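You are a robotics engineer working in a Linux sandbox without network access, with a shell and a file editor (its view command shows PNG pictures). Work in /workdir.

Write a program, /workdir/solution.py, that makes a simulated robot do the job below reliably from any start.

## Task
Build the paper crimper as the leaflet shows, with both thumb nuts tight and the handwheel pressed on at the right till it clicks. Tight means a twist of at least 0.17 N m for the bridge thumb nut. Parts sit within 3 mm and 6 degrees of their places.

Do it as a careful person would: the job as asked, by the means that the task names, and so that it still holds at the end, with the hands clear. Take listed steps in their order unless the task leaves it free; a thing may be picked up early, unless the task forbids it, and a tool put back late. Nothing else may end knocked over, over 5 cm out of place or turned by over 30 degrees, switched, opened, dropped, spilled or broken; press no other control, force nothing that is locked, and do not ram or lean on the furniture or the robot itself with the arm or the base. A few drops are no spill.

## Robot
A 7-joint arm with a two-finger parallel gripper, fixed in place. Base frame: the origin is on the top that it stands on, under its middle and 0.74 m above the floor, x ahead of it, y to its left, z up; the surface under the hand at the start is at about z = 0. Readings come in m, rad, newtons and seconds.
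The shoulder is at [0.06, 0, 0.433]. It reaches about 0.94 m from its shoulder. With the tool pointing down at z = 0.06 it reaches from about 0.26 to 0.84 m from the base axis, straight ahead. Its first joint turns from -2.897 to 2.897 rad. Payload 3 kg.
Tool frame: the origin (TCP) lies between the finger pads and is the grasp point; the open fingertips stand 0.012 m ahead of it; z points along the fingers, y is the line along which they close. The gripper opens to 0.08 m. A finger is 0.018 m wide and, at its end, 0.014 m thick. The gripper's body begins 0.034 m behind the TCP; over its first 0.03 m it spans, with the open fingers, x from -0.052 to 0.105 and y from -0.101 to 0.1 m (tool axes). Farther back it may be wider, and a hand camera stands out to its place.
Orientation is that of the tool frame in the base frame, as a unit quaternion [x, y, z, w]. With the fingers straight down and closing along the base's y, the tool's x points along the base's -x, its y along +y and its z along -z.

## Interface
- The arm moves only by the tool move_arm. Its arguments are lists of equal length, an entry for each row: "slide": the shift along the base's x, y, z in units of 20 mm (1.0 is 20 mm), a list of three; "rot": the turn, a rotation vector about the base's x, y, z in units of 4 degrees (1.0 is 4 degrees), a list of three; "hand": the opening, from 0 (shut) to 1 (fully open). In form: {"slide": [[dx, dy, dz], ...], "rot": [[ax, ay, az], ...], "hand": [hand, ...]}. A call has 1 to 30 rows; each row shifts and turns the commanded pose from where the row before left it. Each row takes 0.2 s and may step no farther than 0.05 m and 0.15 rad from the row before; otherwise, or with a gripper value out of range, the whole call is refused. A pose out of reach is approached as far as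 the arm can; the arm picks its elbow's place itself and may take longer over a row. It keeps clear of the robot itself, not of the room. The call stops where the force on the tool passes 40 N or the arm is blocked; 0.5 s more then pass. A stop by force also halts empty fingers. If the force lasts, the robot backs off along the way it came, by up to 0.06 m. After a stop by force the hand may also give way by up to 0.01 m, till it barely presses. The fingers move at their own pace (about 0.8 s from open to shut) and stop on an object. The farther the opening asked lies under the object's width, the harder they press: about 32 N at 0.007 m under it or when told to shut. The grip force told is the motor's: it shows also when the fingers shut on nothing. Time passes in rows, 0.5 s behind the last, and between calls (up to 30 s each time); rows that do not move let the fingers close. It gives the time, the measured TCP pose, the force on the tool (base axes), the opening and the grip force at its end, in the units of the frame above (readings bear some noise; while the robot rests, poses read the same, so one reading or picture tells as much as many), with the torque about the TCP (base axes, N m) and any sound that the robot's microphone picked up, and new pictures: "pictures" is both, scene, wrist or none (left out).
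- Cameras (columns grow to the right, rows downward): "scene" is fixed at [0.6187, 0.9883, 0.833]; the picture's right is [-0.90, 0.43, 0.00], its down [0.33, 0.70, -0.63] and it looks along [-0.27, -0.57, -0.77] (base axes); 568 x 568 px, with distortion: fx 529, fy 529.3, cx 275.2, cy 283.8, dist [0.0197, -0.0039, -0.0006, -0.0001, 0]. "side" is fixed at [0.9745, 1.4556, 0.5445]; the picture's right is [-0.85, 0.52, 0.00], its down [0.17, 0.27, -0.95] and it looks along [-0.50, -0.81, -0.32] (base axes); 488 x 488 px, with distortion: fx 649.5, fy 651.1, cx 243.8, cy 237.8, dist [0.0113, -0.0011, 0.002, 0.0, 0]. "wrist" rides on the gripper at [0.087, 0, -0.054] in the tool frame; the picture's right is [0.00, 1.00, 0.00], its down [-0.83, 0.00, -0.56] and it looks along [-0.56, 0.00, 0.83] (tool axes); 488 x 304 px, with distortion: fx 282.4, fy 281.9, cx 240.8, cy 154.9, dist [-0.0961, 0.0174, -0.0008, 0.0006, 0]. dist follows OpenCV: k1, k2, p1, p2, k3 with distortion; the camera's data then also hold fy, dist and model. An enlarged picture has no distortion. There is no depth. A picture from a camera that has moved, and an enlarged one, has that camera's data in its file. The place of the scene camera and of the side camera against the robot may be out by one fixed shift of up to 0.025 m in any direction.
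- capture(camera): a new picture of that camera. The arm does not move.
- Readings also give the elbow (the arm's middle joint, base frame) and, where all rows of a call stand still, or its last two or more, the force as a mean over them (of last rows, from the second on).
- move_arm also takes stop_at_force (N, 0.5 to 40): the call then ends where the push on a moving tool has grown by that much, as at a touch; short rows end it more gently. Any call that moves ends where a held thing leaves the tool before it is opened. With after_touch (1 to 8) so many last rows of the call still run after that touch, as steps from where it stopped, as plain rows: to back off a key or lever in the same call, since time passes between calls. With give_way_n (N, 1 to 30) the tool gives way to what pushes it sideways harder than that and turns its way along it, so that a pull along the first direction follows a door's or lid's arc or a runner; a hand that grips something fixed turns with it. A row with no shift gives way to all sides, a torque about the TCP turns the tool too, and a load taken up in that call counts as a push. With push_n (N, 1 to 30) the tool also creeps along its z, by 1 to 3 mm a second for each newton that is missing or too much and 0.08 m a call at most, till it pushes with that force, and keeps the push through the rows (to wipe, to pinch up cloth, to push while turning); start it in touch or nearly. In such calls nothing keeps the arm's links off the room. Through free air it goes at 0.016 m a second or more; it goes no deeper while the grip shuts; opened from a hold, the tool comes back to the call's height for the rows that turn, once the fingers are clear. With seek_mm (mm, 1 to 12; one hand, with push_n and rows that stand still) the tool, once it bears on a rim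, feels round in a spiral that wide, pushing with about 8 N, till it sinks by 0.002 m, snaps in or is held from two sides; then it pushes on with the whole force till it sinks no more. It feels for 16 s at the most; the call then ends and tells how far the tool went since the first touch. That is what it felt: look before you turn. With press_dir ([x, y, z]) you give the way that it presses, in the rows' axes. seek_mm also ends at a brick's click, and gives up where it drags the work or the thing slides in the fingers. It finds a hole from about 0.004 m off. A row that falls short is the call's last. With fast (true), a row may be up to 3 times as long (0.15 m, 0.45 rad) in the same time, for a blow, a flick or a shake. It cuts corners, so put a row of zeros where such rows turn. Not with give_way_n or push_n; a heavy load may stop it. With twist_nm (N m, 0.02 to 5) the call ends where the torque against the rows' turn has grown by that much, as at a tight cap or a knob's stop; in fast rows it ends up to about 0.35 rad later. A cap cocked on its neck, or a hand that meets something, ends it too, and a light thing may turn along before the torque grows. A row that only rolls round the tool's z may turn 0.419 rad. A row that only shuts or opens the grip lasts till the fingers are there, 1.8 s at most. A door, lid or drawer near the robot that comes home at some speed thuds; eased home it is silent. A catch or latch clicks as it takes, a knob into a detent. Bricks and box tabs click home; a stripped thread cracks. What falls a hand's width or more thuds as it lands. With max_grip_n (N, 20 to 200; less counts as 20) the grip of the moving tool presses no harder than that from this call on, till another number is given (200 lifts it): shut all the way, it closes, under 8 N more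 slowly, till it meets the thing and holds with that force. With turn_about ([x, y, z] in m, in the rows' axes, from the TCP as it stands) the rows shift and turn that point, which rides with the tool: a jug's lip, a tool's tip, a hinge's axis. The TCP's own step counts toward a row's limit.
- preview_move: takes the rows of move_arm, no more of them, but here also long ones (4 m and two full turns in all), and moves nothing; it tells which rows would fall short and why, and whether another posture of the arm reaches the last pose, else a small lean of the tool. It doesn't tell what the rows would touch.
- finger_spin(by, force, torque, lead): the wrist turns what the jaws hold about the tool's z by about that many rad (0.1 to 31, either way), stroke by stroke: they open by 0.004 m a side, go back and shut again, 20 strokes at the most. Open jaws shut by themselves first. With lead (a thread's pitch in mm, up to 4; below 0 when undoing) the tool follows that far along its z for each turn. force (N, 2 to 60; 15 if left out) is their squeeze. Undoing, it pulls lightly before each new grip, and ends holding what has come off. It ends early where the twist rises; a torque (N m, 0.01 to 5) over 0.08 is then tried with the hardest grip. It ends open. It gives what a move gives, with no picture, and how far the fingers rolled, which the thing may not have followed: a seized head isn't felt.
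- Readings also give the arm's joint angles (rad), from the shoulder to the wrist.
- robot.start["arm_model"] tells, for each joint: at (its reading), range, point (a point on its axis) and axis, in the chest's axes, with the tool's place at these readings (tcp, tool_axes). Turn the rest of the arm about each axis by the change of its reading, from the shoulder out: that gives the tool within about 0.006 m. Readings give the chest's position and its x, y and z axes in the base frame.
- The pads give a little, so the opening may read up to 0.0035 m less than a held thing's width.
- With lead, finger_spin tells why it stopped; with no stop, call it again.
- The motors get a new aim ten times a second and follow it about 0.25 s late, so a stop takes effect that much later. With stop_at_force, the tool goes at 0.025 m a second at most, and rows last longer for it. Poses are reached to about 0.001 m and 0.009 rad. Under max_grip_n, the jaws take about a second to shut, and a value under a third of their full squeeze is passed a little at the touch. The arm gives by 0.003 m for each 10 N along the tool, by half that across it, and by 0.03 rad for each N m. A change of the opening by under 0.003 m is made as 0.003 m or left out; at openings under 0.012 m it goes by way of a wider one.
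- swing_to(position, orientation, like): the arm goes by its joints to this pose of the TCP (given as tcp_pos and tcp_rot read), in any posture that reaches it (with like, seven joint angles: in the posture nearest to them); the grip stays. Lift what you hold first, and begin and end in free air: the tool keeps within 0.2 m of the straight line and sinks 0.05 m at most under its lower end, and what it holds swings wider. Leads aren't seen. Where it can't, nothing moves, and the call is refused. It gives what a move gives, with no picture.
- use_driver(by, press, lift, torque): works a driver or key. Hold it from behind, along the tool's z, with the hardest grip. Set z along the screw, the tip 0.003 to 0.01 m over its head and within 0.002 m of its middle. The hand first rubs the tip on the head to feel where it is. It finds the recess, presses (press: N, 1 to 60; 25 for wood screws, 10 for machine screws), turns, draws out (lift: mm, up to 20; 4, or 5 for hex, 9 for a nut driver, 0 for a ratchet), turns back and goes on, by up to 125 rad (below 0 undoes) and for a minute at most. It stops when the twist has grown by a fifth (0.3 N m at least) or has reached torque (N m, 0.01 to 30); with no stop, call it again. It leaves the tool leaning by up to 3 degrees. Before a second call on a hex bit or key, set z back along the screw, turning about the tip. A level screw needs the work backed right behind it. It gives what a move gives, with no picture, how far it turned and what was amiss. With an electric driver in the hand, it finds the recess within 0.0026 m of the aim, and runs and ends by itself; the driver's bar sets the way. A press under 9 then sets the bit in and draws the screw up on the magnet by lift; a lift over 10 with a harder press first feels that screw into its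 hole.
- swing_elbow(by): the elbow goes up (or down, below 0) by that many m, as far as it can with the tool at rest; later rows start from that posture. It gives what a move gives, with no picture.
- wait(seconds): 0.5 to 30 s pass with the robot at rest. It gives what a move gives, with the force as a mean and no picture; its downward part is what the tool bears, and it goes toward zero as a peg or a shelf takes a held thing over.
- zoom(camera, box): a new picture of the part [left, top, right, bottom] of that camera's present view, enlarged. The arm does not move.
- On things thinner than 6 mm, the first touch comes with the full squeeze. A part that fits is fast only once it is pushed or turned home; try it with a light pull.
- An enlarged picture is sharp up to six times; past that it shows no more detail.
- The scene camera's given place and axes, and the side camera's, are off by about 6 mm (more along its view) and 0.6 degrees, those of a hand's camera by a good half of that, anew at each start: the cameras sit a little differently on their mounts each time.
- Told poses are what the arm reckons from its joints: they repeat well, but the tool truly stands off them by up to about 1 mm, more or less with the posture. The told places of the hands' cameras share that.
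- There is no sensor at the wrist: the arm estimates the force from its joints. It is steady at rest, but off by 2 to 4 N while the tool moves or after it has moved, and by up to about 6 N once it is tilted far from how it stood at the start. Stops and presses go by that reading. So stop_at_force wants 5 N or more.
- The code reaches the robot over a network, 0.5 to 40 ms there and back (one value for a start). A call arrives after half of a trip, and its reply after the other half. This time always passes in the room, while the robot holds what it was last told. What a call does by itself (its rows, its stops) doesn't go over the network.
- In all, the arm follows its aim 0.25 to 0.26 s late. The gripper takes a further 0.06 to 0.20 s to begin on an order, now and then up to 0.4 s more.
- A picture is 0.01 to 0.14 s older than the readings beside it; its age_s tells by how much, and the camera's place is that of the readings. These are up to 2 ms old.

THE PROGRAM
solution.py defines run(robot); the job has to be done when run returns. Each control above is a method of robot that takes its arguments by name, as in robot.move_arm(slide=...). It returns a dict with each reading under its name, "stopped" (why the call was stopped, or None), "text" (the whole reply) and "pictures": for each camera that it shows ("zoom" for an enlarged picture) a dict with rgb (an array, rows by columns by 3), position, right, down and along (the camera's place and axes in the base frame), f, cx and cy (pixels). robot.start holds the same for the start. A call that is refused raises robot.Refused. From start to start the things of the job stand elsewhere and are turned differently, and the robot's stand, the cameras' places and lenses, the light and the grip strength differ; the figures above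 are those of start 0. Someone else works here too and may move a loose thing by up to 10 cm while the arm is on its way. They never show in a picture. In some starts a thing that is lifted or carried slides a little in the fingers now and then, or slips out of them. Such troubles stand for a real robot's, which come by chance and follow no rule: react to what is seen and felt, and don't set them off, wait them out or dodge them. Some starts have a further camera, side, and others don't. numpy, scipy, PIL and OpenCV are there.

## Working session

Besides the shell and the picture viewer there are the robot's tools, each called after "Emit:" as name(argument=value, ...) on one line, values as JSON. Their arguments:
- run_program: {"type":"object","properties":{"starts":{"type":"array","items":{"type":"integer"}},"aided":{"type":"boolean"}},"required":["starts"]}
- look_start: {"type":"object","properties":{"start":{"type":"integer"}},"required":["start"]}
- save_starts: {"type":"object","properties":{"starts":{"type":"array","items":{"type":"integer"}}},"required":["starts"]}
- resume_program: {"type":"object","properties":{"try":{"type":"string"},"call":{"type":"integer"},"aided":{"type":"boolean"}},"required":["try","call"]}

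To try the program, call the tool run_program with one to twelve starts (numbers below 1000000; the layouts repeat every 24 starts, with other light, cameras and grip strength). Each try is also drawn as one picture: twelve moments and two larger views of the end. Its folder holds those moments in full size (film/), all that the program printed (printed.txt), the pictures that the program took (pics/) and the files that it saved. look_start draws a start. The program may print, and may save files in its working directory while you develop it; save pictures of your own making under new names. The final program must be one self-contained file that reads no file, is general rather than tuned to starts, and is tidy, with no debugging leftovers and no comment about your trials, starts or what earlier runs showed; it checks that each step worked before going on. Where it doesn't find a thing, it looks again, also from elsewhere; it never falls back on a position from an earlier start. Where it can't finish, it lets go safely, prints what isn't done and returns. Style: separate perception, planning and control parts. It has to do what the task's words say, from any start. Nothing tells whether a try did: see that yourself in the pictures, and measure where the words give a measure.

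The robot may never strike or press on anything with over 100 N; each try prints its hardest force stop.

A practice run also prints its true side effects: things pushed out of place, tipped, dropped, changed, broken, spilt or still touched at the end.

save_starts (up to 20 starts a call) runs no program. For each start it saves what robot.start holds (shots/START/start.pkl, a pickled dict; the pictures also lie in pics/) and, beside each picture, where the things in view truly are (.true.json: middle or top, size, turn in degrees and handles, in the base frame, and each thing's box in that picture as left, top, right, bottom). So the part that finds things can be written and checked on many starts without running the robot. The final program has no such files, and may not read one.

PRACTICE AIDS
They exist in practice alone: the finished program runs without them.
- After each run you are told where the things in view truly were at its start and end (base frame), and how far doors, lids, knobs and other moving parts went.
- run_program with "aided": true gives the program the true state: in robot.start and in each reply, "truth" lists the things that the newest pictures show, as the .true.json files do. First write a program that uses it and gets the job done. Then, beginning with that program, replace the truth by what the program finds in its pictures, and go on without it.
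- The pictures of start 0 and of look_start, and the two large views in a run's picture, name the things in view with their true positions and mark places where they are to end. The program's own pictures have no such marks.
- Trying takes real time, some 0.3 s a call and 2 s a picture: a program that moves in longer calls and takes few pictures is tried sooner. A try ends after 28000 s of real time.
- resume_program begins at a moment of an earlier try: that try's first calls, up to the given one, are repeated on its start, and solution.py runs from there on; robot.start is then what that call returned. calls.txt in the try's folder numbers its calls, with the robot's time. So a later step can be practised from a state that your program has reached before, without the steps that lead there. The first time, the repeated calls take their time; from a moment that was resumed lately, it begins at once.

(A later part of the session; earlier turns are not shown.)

Emit:
run_program(starts=[73,74,77,33,60,62])

```text
start 73: the program ran to its end; ended at 1086 s after 409 calls; force stops 0; side effects: none; picture: runs/081_start73/film.png
truly, at the start (base frame, m): paper crimper frame middle [0.501, -0.24, 0.064], turned 157.0 degrees; silver drive roller middle [0.697, -0.196, 0.024], turned -107.0 degrees; gold top roller middle [0.25, -0.209, 0.024], turned -92.0 degrees; white bearing block middle [0.173, -0.325, 0.02], turned 54.0 degrees; black pressure block middle [0.378, -0.372, 0.014], turned -116.0 degrees; white bearing block middle [0.801, -0.188, 0.02], turned 42.0 degrees; black pressure block middle [0.674, -0.336, 0.014], turned -88.0 degrees; silver bridge middle [0.275, -0.398, 0.017], turned 2.0 degrees; black feed plate middle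 [0.817, -0.275, 0.019], turned -22.0 degrees; bridge thumb nut middle [0.141, -0.269, 0.012], turned 128.0 degrees; bridge thumb nut middle [0.725, -0.243, 0.012], turned 122.0 degrees; black handwheel middle [0.751, -0.385, 0.034], turned 179.0 degrees; paper crimper leaflet middle [0.431, 0.018, 0.133], turned -2.0 degrees
truly, at the end (base frame, m): paper crimper frame middle [0.501, -0.24, 0.064], turned 156.0 degrees; silver drive roller middle [0.488, -0.253, 0.056], turned -114.0 degrees; gold top roller middle [0.494, -0.255, 0.084], turned -114.0 degrees; white bearing block middle [0.541, -0.276, 0.076], turned 156.0 degrees; black pressure block middle [0.541, -0.276, 0.098], turned -24.0 degrees; white bearing block middle [0.447, -0.235, 0.076], turned -24.0 degrees; black pressure block middle [0.448, -0.235, 0.098], turned -23.0 degrees; silver bridge middle [0.494, -0.255, 0.11], turned -24.0 degrees; black feed plate middle [0.515, -0.21, 0.063], turned -24.0 degrees; bridge thumb nut middle [0.548, -0.259, 0.119], turned 13.0 degrees; bridge thumb nut middle [0.44, -0.253, 0.119], turned -177.0 degrees; black handwheel middle [0.423, -0.224, 0.056], turned -114.0 degrees; paper crimper leaflet middle [0.431, 0.018, 0.133], turned -2.0 degrees; blue project board middle [0.473, -0.312, 0.011], turned 2.0 degrees
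The paper crimper is built.

start 74: the program ran to its end; ended at 1322 s after 500 calls; force stops 0; side effects: none; picture: runs/081_start74/film.png
truly, at the start (base frame, m): paper crimper frame middle [0.491, -0.271, 0.064], turned -57.0 degrees; silver drive roller middle [0.723, -0.15, 0.024], turned -96.0 degrees; gold top roller middle [0.276, -0.167, 0.024], turned -87.0 degrees; white bearing block middle [0.288, -0.302, 0.02], turned -128.0 degrees; black pressure block middle [0.362, -0.404, 0.014], turned -98.0 degrees; white bearing block middle [0.658, -0.298, 0.02], turned -88.0 degrees; black pressure block middle [0.73, -0.337, 0.014], turned 142.0 degrees; silver bridge middle [0.303, -0.356, 0.017], turned 2.0 degrees; black feed plate middle [0.673, -0.406, 0.019], turned -72.0 degrees; bridge thumb nut middle [0.177, -0.266, 0.012], turned -173.0 degrees; bridge thumb nut middle [0.747, -0.216, 0.012], turned 19.0 degrees; black handwheel middle [0.778, -0.338, 0.034], turned -178.0 degrees; blue project board middle [0.5, -0.269, 0.011], turned 2.0 degrees; paper crimper leaflet middle [0.469, 0.065, 0.133], turned -2.0 degrees
truly, at the end (base frame, m): paper crimper frame middle [0.491, -0.271, 0.064], turned -57.0 degrees; silver drive roller middle [0.509, -0.268, 0.056], turned 33.0 degrees; gold top roller middle [0.506, -0.262, 0.084], turned 33.0 degrees; white bearing block middle [0.533, -0.304, 0.076], turned -57.0 degrees; black pressure block middle [0.478, -0.218, 0.098], turned 123.0 degrees; white bearing block middle [0.478, -0.218, 0.076], turned -57.0 degrees; black pressure block middle [0.533, -0.304, 0.098], turned 122.0 degrees; silver bridge middle [0.505, -0.262, 0.11], turned -58.0 degrees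; black feed plate middle [0.464, -0.289, 0.063], turned -58.0 degrees; bridge thumb nut middle [0.462, -0.229, 0.119], turned 89.0 degrees; bridge thumb nut middle [0.549, -0.294, 0.119], turned 65.0 degrees; black handwheel middle [0.547, -0.327, 0.056], turned -147.0 degrees; paper crimper leaflet middle [0.469, 0.065, 0.133], turned -2.0 degrees; blue project board middle [0.5, -0.269, 0.011], turned 2.0 degrees
Setback: the jaws didn't get round the white bearing block.
Setback: the white bearing block isn't where it was.
The paper crimper is built.

start 77: the program ran to its end; ended at 1079 s after 419 calls; force stops 0; side effects: none; picture: runs/081_start77/film.png
truly, at the start (base frame, m): paper crimper frame middle [0.5, 0.136, 0.064], turned 45.0 degrees; silver drive roller middle [0.593, 0.366, 0.024], turned -55.0 degrees; gold top roller middle [0.276, 0.049, 0.024], turned -45.0 degrees; white bearing block middle [0.349, 0.045, 0.02], turned -110.0 degrees; black pressure block middle [0.385, 0.156, 0.014], turned 160.0 degrees; white bearing block middle [0.602, 0.102, 0.02], turned 108.0 degrees; black pressure block middle [0.826, 0.283, 0.014], turned -116.0 degrees; silver bridge middle [0.424, -0.071, 0.017], turned 45.0 degrees; black feed plate middle [0.714, 0.13, 0.019], turned -111.0 degrees; bridge thumb nut middle [0.315, -0.153, 0.012], turned -123.0 degrees; bridge thumb nut middle [0.709, 0.308, 0.012], turned -86.0 degrees; black handwheel middle [0.761, 0.266, 0.034], turned -135.0 degrees
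truly, at the end (base frame, m): paper crimper frame middle [0.5, 0.136, 0.064], turned 45.0 degrees; silver drive roller middle [0.493, 0.153, 0.056], turned -45.0 degrees; gold top roller middle [0.488, 0.148, 0.084], turned 135.0 degrees; white bearing block middle [0.452, 0.112, 0.076], turned -135.0 degrees; black pressure block middle [0.452, 0.112, 0.098], turned 45.0 degrees; white bearing block middle [0.524, 0.185, 0.076], turned 45.0 degrees; black pressure block middle [0.525, 0.184, 0.098], turned 45.0 degrees; silver bridge middle [0.488, 0.149, 0.11], turned 45.0 degrees; black feed plate middle [0.524, 0.114, 0.063], turned -135.0 degrees; bridge thumb nut middle [0.511, 0.198, 0.119], turned -92.0 degrees; bridge thumb nut middle [0.465, 0.099, 0.119], turned 105.0 degrees; black handwheel middle [0.542, 0.203, 0.056], turned -45.0 degrees; paper crimper leaflet middle [0.341, 0.406, 0.133], turned 33.0 degrees
The paper crimper is built.

start 33: the program ran to its end; ended at 1448 s after 613 calls; force stops 0; side effects: none; picture: runs/081_start33/film.png
truly, at the start (base frame, m): paper crimper frame middle [0.242, -0.256, 0.064], turned -167.0 degrees; silver drive roller middle [0.17, -0.028, 0.024], turned -11.0 degrees; gold top roller middle [0.174, -0.476, 0.024], turned 1.0 degrees; white bearing block middle [0.442, -0.376, 0.02], turned -149.0 degrees; black pressure block middle [0.301, -0.577, 0.014], turned 119.0 degrees; white bearing block middle [0.187, -0.139, 0.02], turned -128.0 degrees; black pressure block middle [0.359, 0.112, 0.014], turned 81.0 degrees; silver bridge middle [0.364, -0.454, 0.017], turned 91.0 degrees; black feed plate middle [0.403, -0.194, 0.019], turned 37.0 degrees; bridge thumb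 nut middle [0.292, -0.532, 0.012], turned -155.0 degrees; bridge thumb nut middle [0.301, 0.028, 0.012], turned -140.0 degrees; black handwheel middle [0.359, 0.022, 0.034], turned -91.0 degrees; blue project board middle [0.282, -0.255, 0.011], turned 91.0 degrees
truly, at the end (base frame, m): paper crimper frame middle [0.242, -0.256, 0.064], turned -167.0 degrees; silver drive roller middle [0.239, -0.274, 0.056], turned 103.0 degrees; gold top roller middle [0.246, -0.273, 0.084], turned -77.0 degrees; white bearing block middle [0.296, -0.262, 0.076], turned -167.0 degrees; black pressure block middle [0.196, -0.284, 0.098], turned -167.0 degrees; white bearing block middle [0.196, -0.284, 0.076], turned -167.0 degrees; black pressure block middle [0.296, -0.261, 0.098], turned 13.0 degrees; silver bridge middle [0.246, -0.273, 0.11], turned -167.0 degrees; black feed plate middle [0.234, -0.224, 0.063], turned -167.0 degrees; bridge thumb nut middle [0.2, -0.303, 0.119], turned 64.0 degrees; bridge thumb nut middle [0.291, -0.243, 0.119], turned -131.0 degrees; black handwheel middle [0.17, -0.29, 0.056], turned 103.0 degrees; paper crimper leaflet middle [-0.035, -0.367, 0.133], turned 94.0 degrees
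Setback: no thumb nut is found.
Setback: no thumb nut is found.
Setback: there is no place for the thumb nut.
The paper crimper is built.

start 60: the program ran to its end; ended at 1094 s after 439 calls; force stops 0; side effects: none; picture: runs/081_start60/film.png
truly, at the start (base frame, m): paper crimper frame middle [0.318, 0.414, 0.064], turned -24.0 degrees; silver drive roller middle [0.209, 0.62, 0.024], turned -10.0 degrees; gold top roller middle [0.196, 0.172, 0.024], turned -3.0 degrees; white bearing block middle [0.45, 0.201, 0.02], turned 136.0 degrees; black pressure block middle [0.454, 0.318, 0.014], turned 46.0 degrees; white bearing block middle [0.458, 0.527, 0.02], turned -19.0 degrees; black pressure block middle [0.399, 0.704, 0.014], turned -1.0 degrees; silver bridge middle [0.387, 0.187, 0.017], turned 88.0 degrees; black feed plate middle [0.367, 0.588, 0.019], turned -177.0 degrees; bridge thumb nut middle [0.268, 0.087, 0.012], turned -82.0 degrees; bridge thumb nut middle [0.347, 0.68, 0.012], turned -166.0 degrees; black handwheel middle [0.4, 0.663, 0.034], turned -91.0 degrees; paper crimper leaflet middle [0.001, 0.472, 0.133], turned 97.0 degrees
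truly, at the end (base frame, m): paper crimper frame middle [0.318, 0.414, 0.064], turned -24.0 degrees; silver drive roller middle [0.332, 0.427, 0.056], turned 66.0 degrees; gold top roller middle [0.326, 0.429, 0.084], turned -114.0 degrees; white bearing block middle [0.372, 0.409, 0.076], turned 156.0 degrees; black pressure block middle [0.372, 0.409, 0.098], turned -24.0 degrees; white bearing block middle [0.278, 0.45, 0.076], turned -24.0 degrees; black pressure block middle [0.279, 0.45, 0.098], turned -24.0 degrees; silver bridge middle [0.325, 0.431, 0.11], turned 156.0 degrees; black feed plate middle [0.305, 0.384, 0.063], turned 156.0 degrees; bridge thumb nut middle [0.38, 0.426, 0.119], turned -102.0 degrees; bridge thumb nut middle [0.271, 0.433, 0.119], turned -140.0 degrees; black handwheel middle [0.396, 0.399, 0.056], turned 66.0 degrees
Setback: the black pressure block isn't where it was.
The paper crimper is built.

start 62: the program ran to its end; ended at 1273 s after 522 calls; force stops 0; side effects: none; picture: runs/081_start62/film.png
truly, at the start (base frame, m): paper crimper frame middle [0.507, 0.126, 0.064], turned 180.0 degrees; silver drive roller middle [0.592, 0.359, 0.024], turned -46.0 degrees; gold top roller middle [0.276, 0.042, 0.024], turned -45.0 degrees; white bearing block middle [0.328, -0.018, 0.02], turned -132.0 degrees; black pressure block middle [0.297, -0.043, 0.014], turned -44.0 degrees; white bearing block middle [0.653, 0.192, 0.02], turned 68.0 degrees; black pressure block middle [0.852, 0.269, 0.014], turned -25.0 degrees; silver bridge middle [0.425, -0.078, 0.017], turned 45.0 degrees; black feed plate middle [0.536, 0.488, 0.013], turned 114.0 degrees; bridge thumb nut middle [0.264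, -0.106, 0.012], turned 40.0 degrees; bridge thumb nut middle [0.709, 0.36, 0.012], turned 113.0 degrees; black handwheel middle [0.761, 0.26, 0.034], turned -87.0 degrees; paper crimper leaflet middle [0.285, 0.296, 0.133], turned 46.0 degrees; blue project board middle [0.509, 0.12, 0.011], turned 45.0 degrees
truly, at the end (base frame, m): paper crimper frame middle [0.507, 0.126, 0.064], turned 180.0 degrees; silver drive roller middle [0.499, 0.108, 0.056], turned -91.0 degrees; gold top roller middle [0.506, 0.108, 0.084], turned 90.0 degrees; white bearing block middle [0.455, 0.109, 0.076], turned 0.0 degrees; black pressure block middle [0.456, 0.108, 0.098], turned 180.0 degrees; white bearing block middle [0.557, 0.108, 0.076], turned -1.0 degrees; black pressure block middle [0.558, 0.108, 0.098], turned 179.0 degrees; silver bridge middle [0.506, 0.109, 0.11], turned -1.0 degrees; black feed plate middle [0.507, 0.159, 0.063], turned 179.0 degrees; bridge thumb nut middle [0.455, 0.09, 0.119], turned 122.0 degrees; bridge thumb nut middle [0.558, 0.127, 0.119], turned -163.0 degrees; black handwheel middle [0.429, 0.109, 0.056], turned -91.0 degrees; blue project board middle [0.509, 0.12, 0.011], turned 45.0 degrees; paper crimper leaflet middle [0.285, 0.296, 0.133], turned 46.0 degrees
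Setback: the black pressure block jams.
Setback: the feed plate isn't where it was.
Setback: there is no place for the feed plate.
The paper crimper is built.
```

Emit:
run_program(starts=[65,66,67,68,69,47])

```text
start 65: the program ran to its end; ended at 1132 s after 421 calls; force stops 0; side effects: none; picture: runs/082_start65/film.png
truly, at the start (base frame, m): paper crimper frame middle [0.303, 0.462, 0.064], turned -1.0 degrees; silver drive roller middle [0.209, 0.624, 0.024], turned -12.0 degrees; gold top roller middle [0.213, 0.176, 0.024], turned -4.0 degrees; white bearing block middle [0.458, 0.187, 0.02], turned -27.0 degrees; black pressure block middle [0.157, 0.309, 0.013], turned 145.0 degrees; white bearing block middle [0.3, 0.755, 0.02], turned 72.0 degrees; black pressure block middle [0.435, 0.734, 0.014], turned 141.0 degrees; silver bridge middle [0.403, 0.198, 0.017], turned 91.0 degrees; black feed plate middle [0.346, 0.594, 0.019], turned -84.0 degrees; bridge thumb nut middle [0.335, 0.115, 0.012], turned -105.0 degrees; bridge thumb nut middle [0.259, 0.674, 0.012], turned -106.0 degrees; black handwheel middle [0.399, 0.674, 0.034], turned -90.0 degrees; blue project board middle [0.321, 0.397, 0.011], turned 91.0 degrees; paper crimper leaflet middle [0.006, 0.477, 0.133], turned 91.0 degrees
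truly, at the end (base frame, m): paper crimper frame middle [0.304, 0.461, 0.064], turned -1.0 degrees; silver drive roller middle [0.311, 0.479, 0.056], turned 89.0 degrees; gold top roller middle [0.304, 0.48, 0.084], turned 89.0 degrees; white bearing block middle [0.253, 0.48, 0.076], turned -1.0 degrees; black pressure block middle [0.252, 0.48, 0.098], turned -1.0 degrees; white bearing block middle [0.355, 0.478, 0.076], turned -1.0 degrees; black pressure block middle [0.355, 0.478, 0.098], turned 179.0 degrees; silver bridge middle [0.303, 0.479, 0.11], turned 179.0 degrees; black feed plate middle [0.303, 0.429, 0.063], turned 179.0 degrees; bridge thumb nut middle [0.253, 0.461, 0.119], turned -24.0 degrees; bridge thumb nut middle [0.355, 0.497, 0.119], turned -23.0 degrees; black handwheel middle [0.381, 0.477, 0.056], turned 89.0 degrees; paper crimper leaflet middle [0.006, 0.477, 0.133], turned 91.0 degrees; blue project board middle [0.321, 0.397, 0.011], turned 91.0 degrees
The paper crimper is built.

start 66: the program ran to its end; ended at 2190 s after 695 calls; force stops 0; side effects: none; picture: runs/082_start66/film.png
truly, at the start (base frame, m): paper crimper frame middle [0.603, 0.122, 0.064], turned -45.0 degrees; silver drive roller middle [0.606, 0.342, 0.024], turned -57.0 degrees; gold top roller middle [0.287, 0.027, 0.024], turned -49.0 degrees; white bearing block middle [0.453, 0.082, 0.02], turned -108.0 degrees; black pressure block middle [0.456, 0.013, 0.014], turned 67.0 degrees; white bearing block middle [0.739, 0.21, 0.02], turned 163.0 degrees; black pressure block middle [0.821, 0.322, 0.014], turned -89.0 degrees; silver bridge middle [0.435, -0.094, 0.017], turned 45.0 degrees; black feed plate middle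 [0.484, 0.276, 0.019], turned 35.0 degrees; bridge thumb nut middle [0.264, 0.066, 0.012], turned -38.0 degrees; bridge thumb nut middle [0.708, 0.246, 0.012], turned 17.0 degrees; black handwheel middle [0.774, 0.24, 0.034], turned -134.0 degrees
truly, at the end (base frame, m): paper crimper frame middle [0.603, 0.122, 0.064], turned -45.0 degrees; silver drive roller middle [0.62, 0.129, 0.056], turned 45.0 degrees; gold top roller middle [0.615, 0.135, 0.084], turned 45.0 degrees; white bearing block middle [0.579, 0.171, 0.076], turned -45.0 degrees; black pressure block middle [0.579, 0.17, 0.098], turned 135.0 degrees; white bearing block middle [0.651, 0.098, 0.076], turned 134.0 degrees; black pressure block middle [0.651, 0.098, 0.098], turned 135.0 degrees; silver bridge middle [0.615, 0.134, 0.11], turned 135.0 degrees; black feed plate middle [0.484, 0.276, 0.019], turned 35.0 degrees; bridge thumb nut middle [0.566, 0.157, 0.119], turned -52.0 degrees; bridge thumb nut middle [0.665, 0.112, 0.119], turned 84.0 degrees; black handwheel middle [0.492, -0.04, 0.018], turned -12.0 degrees; paper crimper leaflet middle [0.344, 0.383, 0.133], turned 48.0 degrees
Setback: the silver drive roller has left the jaws.
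Setback: the handwheel has left the jaws.
Setback: the thumb nut has left the jaws.
Setback: the thumb nut has left the jaws.
Setback: there is no place for the thumb nut.
Setback: there is no place for the thumb nut.
Setback: the thumb nut has left the jaws.
Setback: the thumb nut isn't tight.
Setback: the thumb nut isn't tight.
Setback: the thumb nut isn't tight.
Setback: the thumb nut isn't tight.
Setback: the thumb nut isn't tight.
Setback: the thumb nut isn't tight.
Setback: the thumb nut isn't tight.
Setback: the thumb nut isn't tight.
Not done: thumb nut, feed plate, handwheel.

start 67: the program ran to its end; ended at 1118 s after 435 calls; force stops 0; side effects: none; picture: runs/082_start67/film.png
truly, at the start (base frame, m): paper crimper frame middle [0.346, 0.392, 0.064], turned -46.0 degrees; silver drive roller middle [0.21, 0.628, 0.024], turned -6.0 degrees; gold top roller middle [0.21, 0.18, 0.024], turned 1.0 degrees; white bearing block middle [0.467, 0.176, 0.02], turned 160.0 degrees; black pressure block middle [0.492, 0.269, 0.011], turned -109.0 degrees; white bearing block middle [0.148, 0.52, 0.014], turned -178.0 degrees; black pressure block middle [0.17, 0.642, 0.014], turned 171.0 degrees; silver bridge middle [0.4, 0.2, 0.017], turned 90.0 degrees; black feed plate middle [0.335, 0.591, 0.019], turned -29.0 degrees; bridge thumb nut middle [0.332, 0.093, 0.012], turned -35.0 degrees; bridge thumb nut middle [0.267, 0.743, 0.012], turned -40.0 degrees; black handwheel middle [0.4, 0.676, 0.034], turned -89.0 degrees
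truly, at the end (base frame, m): paper crimper frame middle [0.346, 0.392, 0.064], turned -46.0 degrees; silver drive roller middle [0.363, 0.398, 0.056], turned 44.0 degrees; gold top roller middle [0.358, 0.404, 0.084], turned 44.0 degrees; white bearing block middle [0.394, 0.367, 0.076], turned 134.0 degrees; black pressure block middle [0.394, 0.368, 0.098], turned -46.0 degrees; white bearing block middle [0.323, 0.441, 0.076], turned -46.0 degrees; black pressure block middle [0.323, 0.441, 0.098], turned 135.0 degrees; silver bridge middle [0.358, 0.405, 0.11], turned 134.0 degrees; black feed plate middle [0.323, 0.369, 0.063], turned -46.0 degrees; bridge thumb nut middle [0.309, 0.427, 0.119], turned 81.0 degrees; bridge thumb nut middle [0.407, 0.381, 0.119], turned 31.0 degrees; black handwheel middle [0.412, 0.348, 0.056], turned 44.0 degrees
Setback: the jaws didn't get round the thumb nut.
The paper crimper is built.

start 68: the program ran to its end; ended at 1117 s after 423 calls; force stops 0; side effects: none; picture: runs/082_start68/film.png
truly, at the start (base frame, m): paper crimper frame middle [0.268, 0.446, 0.064], turned 91.0 degrees; silver drive roller middle [0.166, 0.672, 0.024], turned -9.0 degrees; gold top roller middle [0.174, 0.224, 0.024], turned 1.0 degrees; white bearing block middle [0.293, 0.135, 0.02], turned 52.0 degrees; black pressure block middle [0.167, 0.382, 0.014], turned -160.0 degrees; white bearing block middle [0.13, 0.578, 0.02], turned 17.0 degrees; black pressure block middle [0.382, 0.493, 0.014], turned 96.0 degrees; silver bridge middle [0.364, 0.248, 0.017], turned 91.0 degrees; black feed plate middle [0.136, 0.509, 0.019], turned 110.0 degrees; bridge thumb nut middle [0.233, 0.224, 0.012],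 turned 138.0 degrees; bridge thumb nut middle [0.259, 0.681, 0.012], turned -147.0 degrees; black handwheel middle [0.355, 0.724, 0.034], turned -89.0 degrees; paper crimper leaflet middle [-0.068, 0.436, 0.133], turned 86.0 degrees
truly, at the end (base frame, m): paper crimper frame middle [0.268, 0.446, 0.064], turned 91.0 degrees; silver drive roller middle [0.251, 0.453, 0.056], turned -179.0 degrees; gold top roller middle [0.25, 0.446, 0.084], turned 1.0 degrees; white bearing block middle [0.249, 0.496, 0.076], turned 91.0 degrees; black pressure block middle [0.249, 0.496, 0.098], turned -89.0 degrees; white bearing block middle [0.251, 0.394, 0.076], turned -89.0 degrees; black pressure block middle [0.251, 0.395, 0.098], turned 92.0 degrees; silver bridge middle [0.25, 0.446, 0.11], turned 91.0 degrees; black feed plate middle [0.3, 0.446, 0.063], turned -89.0 degrees; bridge thumb nut middle [0.27, 0.395, 0.119], turned 133.0 degrees; bridge thumb nut middle [0.23, 0.496, 0.119], turned 19.0 degrees; black handwheel middle [0.249, 0.523, 0.056], turned 1.0 degrees; paper crimper leaflet middle [-0.068, 0.436, 0.133], turned 86.0 degrees
The paper crimper is built.

start 69: the program ran to its end; ended at 1080 s after 420 calls; force stops 0; side effects: none; picture: runs/082_start69/film.png
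truly, at the start (base frame, m): paper crimper frame middle [0.437, -0.227, 0.064], turned -75.0 degrees; silver drive roller middle [0.676, -0.164, 0.024], turned -100.0 degrees; gold top roller middle [0.228, -0.173, 0.024], turned -87.0 degrees; white bearing block middle [0.172, -0.303, 0.02], turned -114.0 degrees; black pressure block middle [0.199, -0.08, 0.008], turned -25.0 degrees; white bearing block middle [0.568, -0.151, 0.02], turned -35.0 degrees; black pressure block middle [0.804, -0.205, 0.014], turned -94.0 degrees; silver bridge middle [0.252, -0.363, 0.017], turned 1.0 degrees; black feed plate middle [0.627, -0.253, 0.019], turned 18.0 degrees; bridge thumb nut middle [0.18, -0.265, 0.012], turned 1.0 degrees; bridge thumb nut middle [0.785, -0.336, 0.012], turned 69.0 degrees; black handwheel middle [0.728, -0.353, 0.034], turned 179.0 degrees; blue project board middle [0.45, -0.279, 0.011], turned 1.0 degrees; paper crimper leaflet middle [0.457, 0.033, 0.133], turned 3.0 degrees
truly, at the end (base frame, m): paper crimper frame middle [0.437, -0.227, 0.064], turned -76.0 degrees; silver drive roller middle [0.456, -0.23, 0.056], turned 15.0 degrees; gold top roller middle [0.454, -0.222, 0.084], turned 15.0 degrees; white bearing block middle [0.467, -0.272, 0.076], turned -75.0 degrees; black pressure block middle [0.441, -0.173, 0.098], turned 105.0 degrees; white bearing block middle [0.441, -0.173, 0.076], turned -76.0 degrees; black pressure block middle [0.467, -0.272, 0.098], turned -75.0 degrees; silver bridge middle [0.455, -0.222, 0.11], turned 104.0 degrees; black feed plate middle [0.405, -0.236, 0.063], turned -75.0 degrees; bridge thumb nut middle [0.423, -0.178, 0.119], turned 12.0 degrees; bridge thumb nut middle [0.485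, -0.267, 0.119], turned 166.0 degrees; black handwheel middle [0.474, -0.297, 0.056], turned 15.0 degrees; blue project board middle [0.45, -0.279, 0.011], turned 1.0 degrees
The paper crimper is built.

start 47: the program ran to its end; ended at 1082 s after 415 calls; force stops 0; side effects: none; picture: runs/082_start47/film.png
truly, at the start (base frame, m): paper crimper frame middle [0.484, -0.315, 0.064], turned -33.0 degrees; silver drive roller middle [0.699, -0.152, 0.024], turned -97.0 degrees; gold top roller middle [0.251, -0.157, 0.024], turned -90.0 degrees; white bearing block middle [0.145, -0.221, 0.02], turned 51.0 degrees; black pressure block middle [0.35, -0.24, 0.014], turned 152.0 degrees; white bearing block middle [0.546, -0.118, 0.02], turned -47.0 degrees; black pressure block middle [0.473, -0.119, 0.014], turned 18.0 degrees; silver bridge middle [0.273, -0.347, 0.017], turned 1.0 degrees; black feed plate middle [0.661, -0.39, 0.019], turned -76.0 degrees; bridge thumb nut middle [0.212, -0.21, 0.012], turned -61.0 degrees; bridge thumb nut middle [0.8, -0.166, 0.012], turned -106.0 degrees; black handwheel middle [0.749, -0.342, 0.034], turned -178.0 degrees; paper crimper leaflet middle [0.546, 0.052, 0.133], turned 8.0 degrees
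truly, at the end (base frame, m): paper crimper frame middle [0.484, -0.315, 0.064], turned -33.0 degrees; silver drive roller middle [0.5, -0.305, 0.056], turned -123.0 degrees; gold top roller middle [0.495, -0.301, 0.084], turned -123.0 degrees; white bearing block middle [0.537, -0.328, 0.076], turned -33.0 degrees; black pressure block middle [0.537, -0.328, 0.098], turned 147.0 degrees; white bearing block middle [0.451, -0.273, 0.076], turned -33.0 degrees; black pressure block middle [0.451, -0.272, 0.098], turned -33.0 degrees; silver bridge middle [0.494, -0.301, 0.11], turned -33.0 degrees; black feed plate middle [0.467, -0.343, 0.063], turned 147.0 degrees; bridge thumb nut middle [0.441, -0.289, 0.119], turned -59.0 degrees; bridge thumb nut middle [0.547, -0.313, 0.119], turned 0.0 degrees; black handwheel middle [0.559, -0.343, 0.056], turned 57.0 degrees; paper crimper leaflet middle [0.546, 0.052, 0.133], turned 8.0 degrees
The paper crimper is built.
```

```bash
cd /workdir; ls; cmp solution.py bak/solution_final2.py && echo same; wc -l solution.py; ls src; cat runs/082_start66/printed.txt; ls runs/082_start66 runs/082_start66/film
```

```text
__pycache__
bak
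build.sh
dev
dt
pics
runs
shots
solution.py
src
start0
tmp
same
2839 solution.py
a_geometry.py
b_models.py
c_vision.py
d_search.py
e_world.py
f_planning.py
g_control.py
h_scout.py
i_job.py
Setback: the silver drive roller has left the jaws.
Setback: the handwheel has left the jaws.
Setback: the thumb nut has left the jaws.
Setback: the thumb nut has left the jaws.
Setback: there is no place for the thumb nut.
Setback: there is no place for the thumb nut.
Setback: the thumb nut has left the jaws.
Setback: the thumb nut isn't tight.
Setback: the thumb nut isn't tight.
Setback: the thumb nut isn't tight.
Setback: the thumb nut isn't tight.
Setback: the thumb nut isn't tight.
Setback: the thumb nut isn't tight.
Setback: the thumb nut isn't tight.
Setback: the thumb nut isn't tight.
Not done: thumb nut, feed plate, handwheel.
runs/082_start66:
calls.txt
film
film.png
pics
printed.txt
solution.py

runs/082_start66/film:
00_0s.png
01_83s.png
02_138s.png
03_224s.png
04_349s.png
05_490s.png
06_812s.png
07_1057s.png
08_1204s.png
09_1535s.png
10_1812s.png
11_2190s.png
```

```bash
cd /workdir; cat build.sh; cat dt; wc -l src/*; wc -l runs/082_start66/calls.txt; cut -c1-200 runs/082_start66/calls.txt | tail -150
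```

```text
#!/bin/bash
# build.sh [dev [extra.py]]
cd /workdir; cat src/[a-z]_*.py > solution.py
if [ "$1" = dev ]; then cat dev/tail.py >> solution.py; [ -n "$2" ] && cat "$2" >> solution.py; fi
python -m py_compile solution.py && wc -l solution.py
#!/bin/bash
# dt RUN START [width]
cut -c1-${3:-170} $(ls -d /workdir/runs/$(printf %03d $1)_start${2:-*} | tail -1)/dev.txt | grep -v "^     "
   177 src/a_geometry.py
   403 src/b_models.py
   307 src/c_vision.py
   356 src/d_search.py
   217 src/e_world.py
   615 src/f_planning.py
   165 src/g_control.py
   234 src/h_scout.py
   365 src/i_job.py
  2839 total
695 runs/082_start66/calls.txt
546 1223.8 s move_arm
547 1225.5 s move_arm
548 1230.0 s swing_to
549 1230.9 s move_arm
550 1230.9 s zoom
551 1231.9 s zoom
552 1236.4 s move_arm
553 1236.5 s zoom
554 1239.7 s zoom
555 1241.5 s move_arm
556 1243.0 s move_arm
557 1245.2 s move_arm
558 1251.1 s move_arm
559 1252.3 s move_arm
560 1253.4 s move_arm
561 1253.4 s zoom
562 1255.0 s move_arm
563 1255.8 s move_arm
564 1260.9 s swing_to
565 1261.9 s move_arm
566 1263.8 s move_arm
567 1264.7 s move_arm
568 1273.1 s finger_spin
569 1290.9 s finger_spin
570 1307.9 s finger_spin
571 1308.8 s move_arm
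572 1322.4 s finger_spin
573 1336.5 s finger_spin
574 1350.3 s finger_spin
575 1351.3 s move_arm
576 1352.4 s move_arm
577 1352.4 s zoom
578 1354.0 s move_arm
579 1354.9 s move_arm
580 1361.7 s swing_to
581 1362.6 s move_arm
582 1364.5 s move_arm
583 1365.5 s move_arm
584 1384.8 s finger_spin
585 1385.7 s move_arm
586 1405.4 s finger_spin
587 1406.3 s move_arm
588 1435.2 s finger_spin
589 1436.2 s move_arm
590 1442.5 s finger_spin
591 1448.8 s finger_spin
592 1462.7 s finger_spin
593 1463.6 s move_arm
594 1464.7 s move_arm
595 1464.7 s zoom
596 1465.5 s zoom
597 1467.4 s move_arm
598 1469.9 s swing_to
599 1469.9 s zoom
600 1471.5 s move_arm
601 1477.0 s swing_to
602 1479.0 s move_arm
603 1479.9 s move_arm
604 1488.5 s finger_spin
605 1506.9 s finger_spin
606 1534.9 s finger_spin
607 1541.2 s finger_spin
608 1547.6 s finger_spin
609 1562.2 s finger_spin
610 1563.1 s move_arm
611 1564.3 s move_arm
612 1564.3 s zoom
613 1566.1 s move_arm
614 1572.1 s swing_to
615 1574.2 s move_arm
616 1575.2 s move_arm
617 1583.8 s finger_spin
618 1602.4 s finger_spin
619 1603.4 s move_arm
620 1631.1 s finger_spin
621 1632.0 s move_arm
622 1638.3 s finger_spin
623 1644.4 s finger_spin
624 1659.0 s finger_spin
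625 1660.0 s move_arm
626 1661.1 s move_arm
627 1661.1 s zoom
628 1662.7 s move_arm
629 1668.8 s swing_to
630 1670.9 s move_arm
631 1671.8 s move_arm
632 1679.6 s finger_spin
633 1696.6 s finger_spin
634 1714.1 s finger_spin
635 1720.5 s finger_spin
636 1734.3 s finger_spin
637 1748.4 s finger_spin
638 1749.3 s move_arm
639 1750.5 s move_arm
640 1750.5 s zoom
641 1752.2 s move_arm
642 1753.0 s move_arm
643 1759.9 s swing_to
644 1760.8 s move_arm
645 1762.7 s move_arm
646 1763.7 s move_arm
647 1771.4 s finger_spin
648 1788.3 s finger_spin
649 1805.6 s finger_spin
650 1811.6 s finger_spin
651 1825.7 s finger_spin
652 1839.2 s finger_spin
653 1840.2 s move_arm
654 1841.3 s move_arm
655 1841.3 s zoom
656 1842.0 s zoom
657 1844.1 s move_arm
658 1846.5 s swing_to
659 1846.6 s zoom
660 1848.3 s move_arm
661 1853.9 s swing_to
662 1855.8 s move_arm
663 1856.7 s move_arm
664 1889.2 s finger_spin
665 1890.2 s move_arm
666 1932.2 s finger_spin
667 1933.1 s move_arm
668 1985.0 s finger_spin
669 1985.9 s move_arm
670 1992.2 s finger_spin
671 1998.6 s finger_spin
672 2012.1 s finger_spin
673 2013.0 s move_arm
674 2014.2 s move_arm
675 2014.2 s zoom
676 2015.0 s zoom
677 2017.3 s move_arm
678 2019.5 s swing_to
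679 2019.5 s zoom
680 2021.3 s move_arm
681 2026.8 s swing_to
682 2028.8 s move_arm
683 2029.7 s move_arm
684 2062.5 s finger_spin
685 2063.4 s move_arm
686 2105.3 s finger_spin
687 2106.2 s move_arm
688 2157.4 s finger_spin
689 2158.4 s move_arm
690 2164.7 s finger_spin
691 2171.0 s finger_spin
692 2185.4 s finger_spin
693 2186.3 s move_arm
694 2187.4 s move_arm
695 2189.8 s swing_to
```

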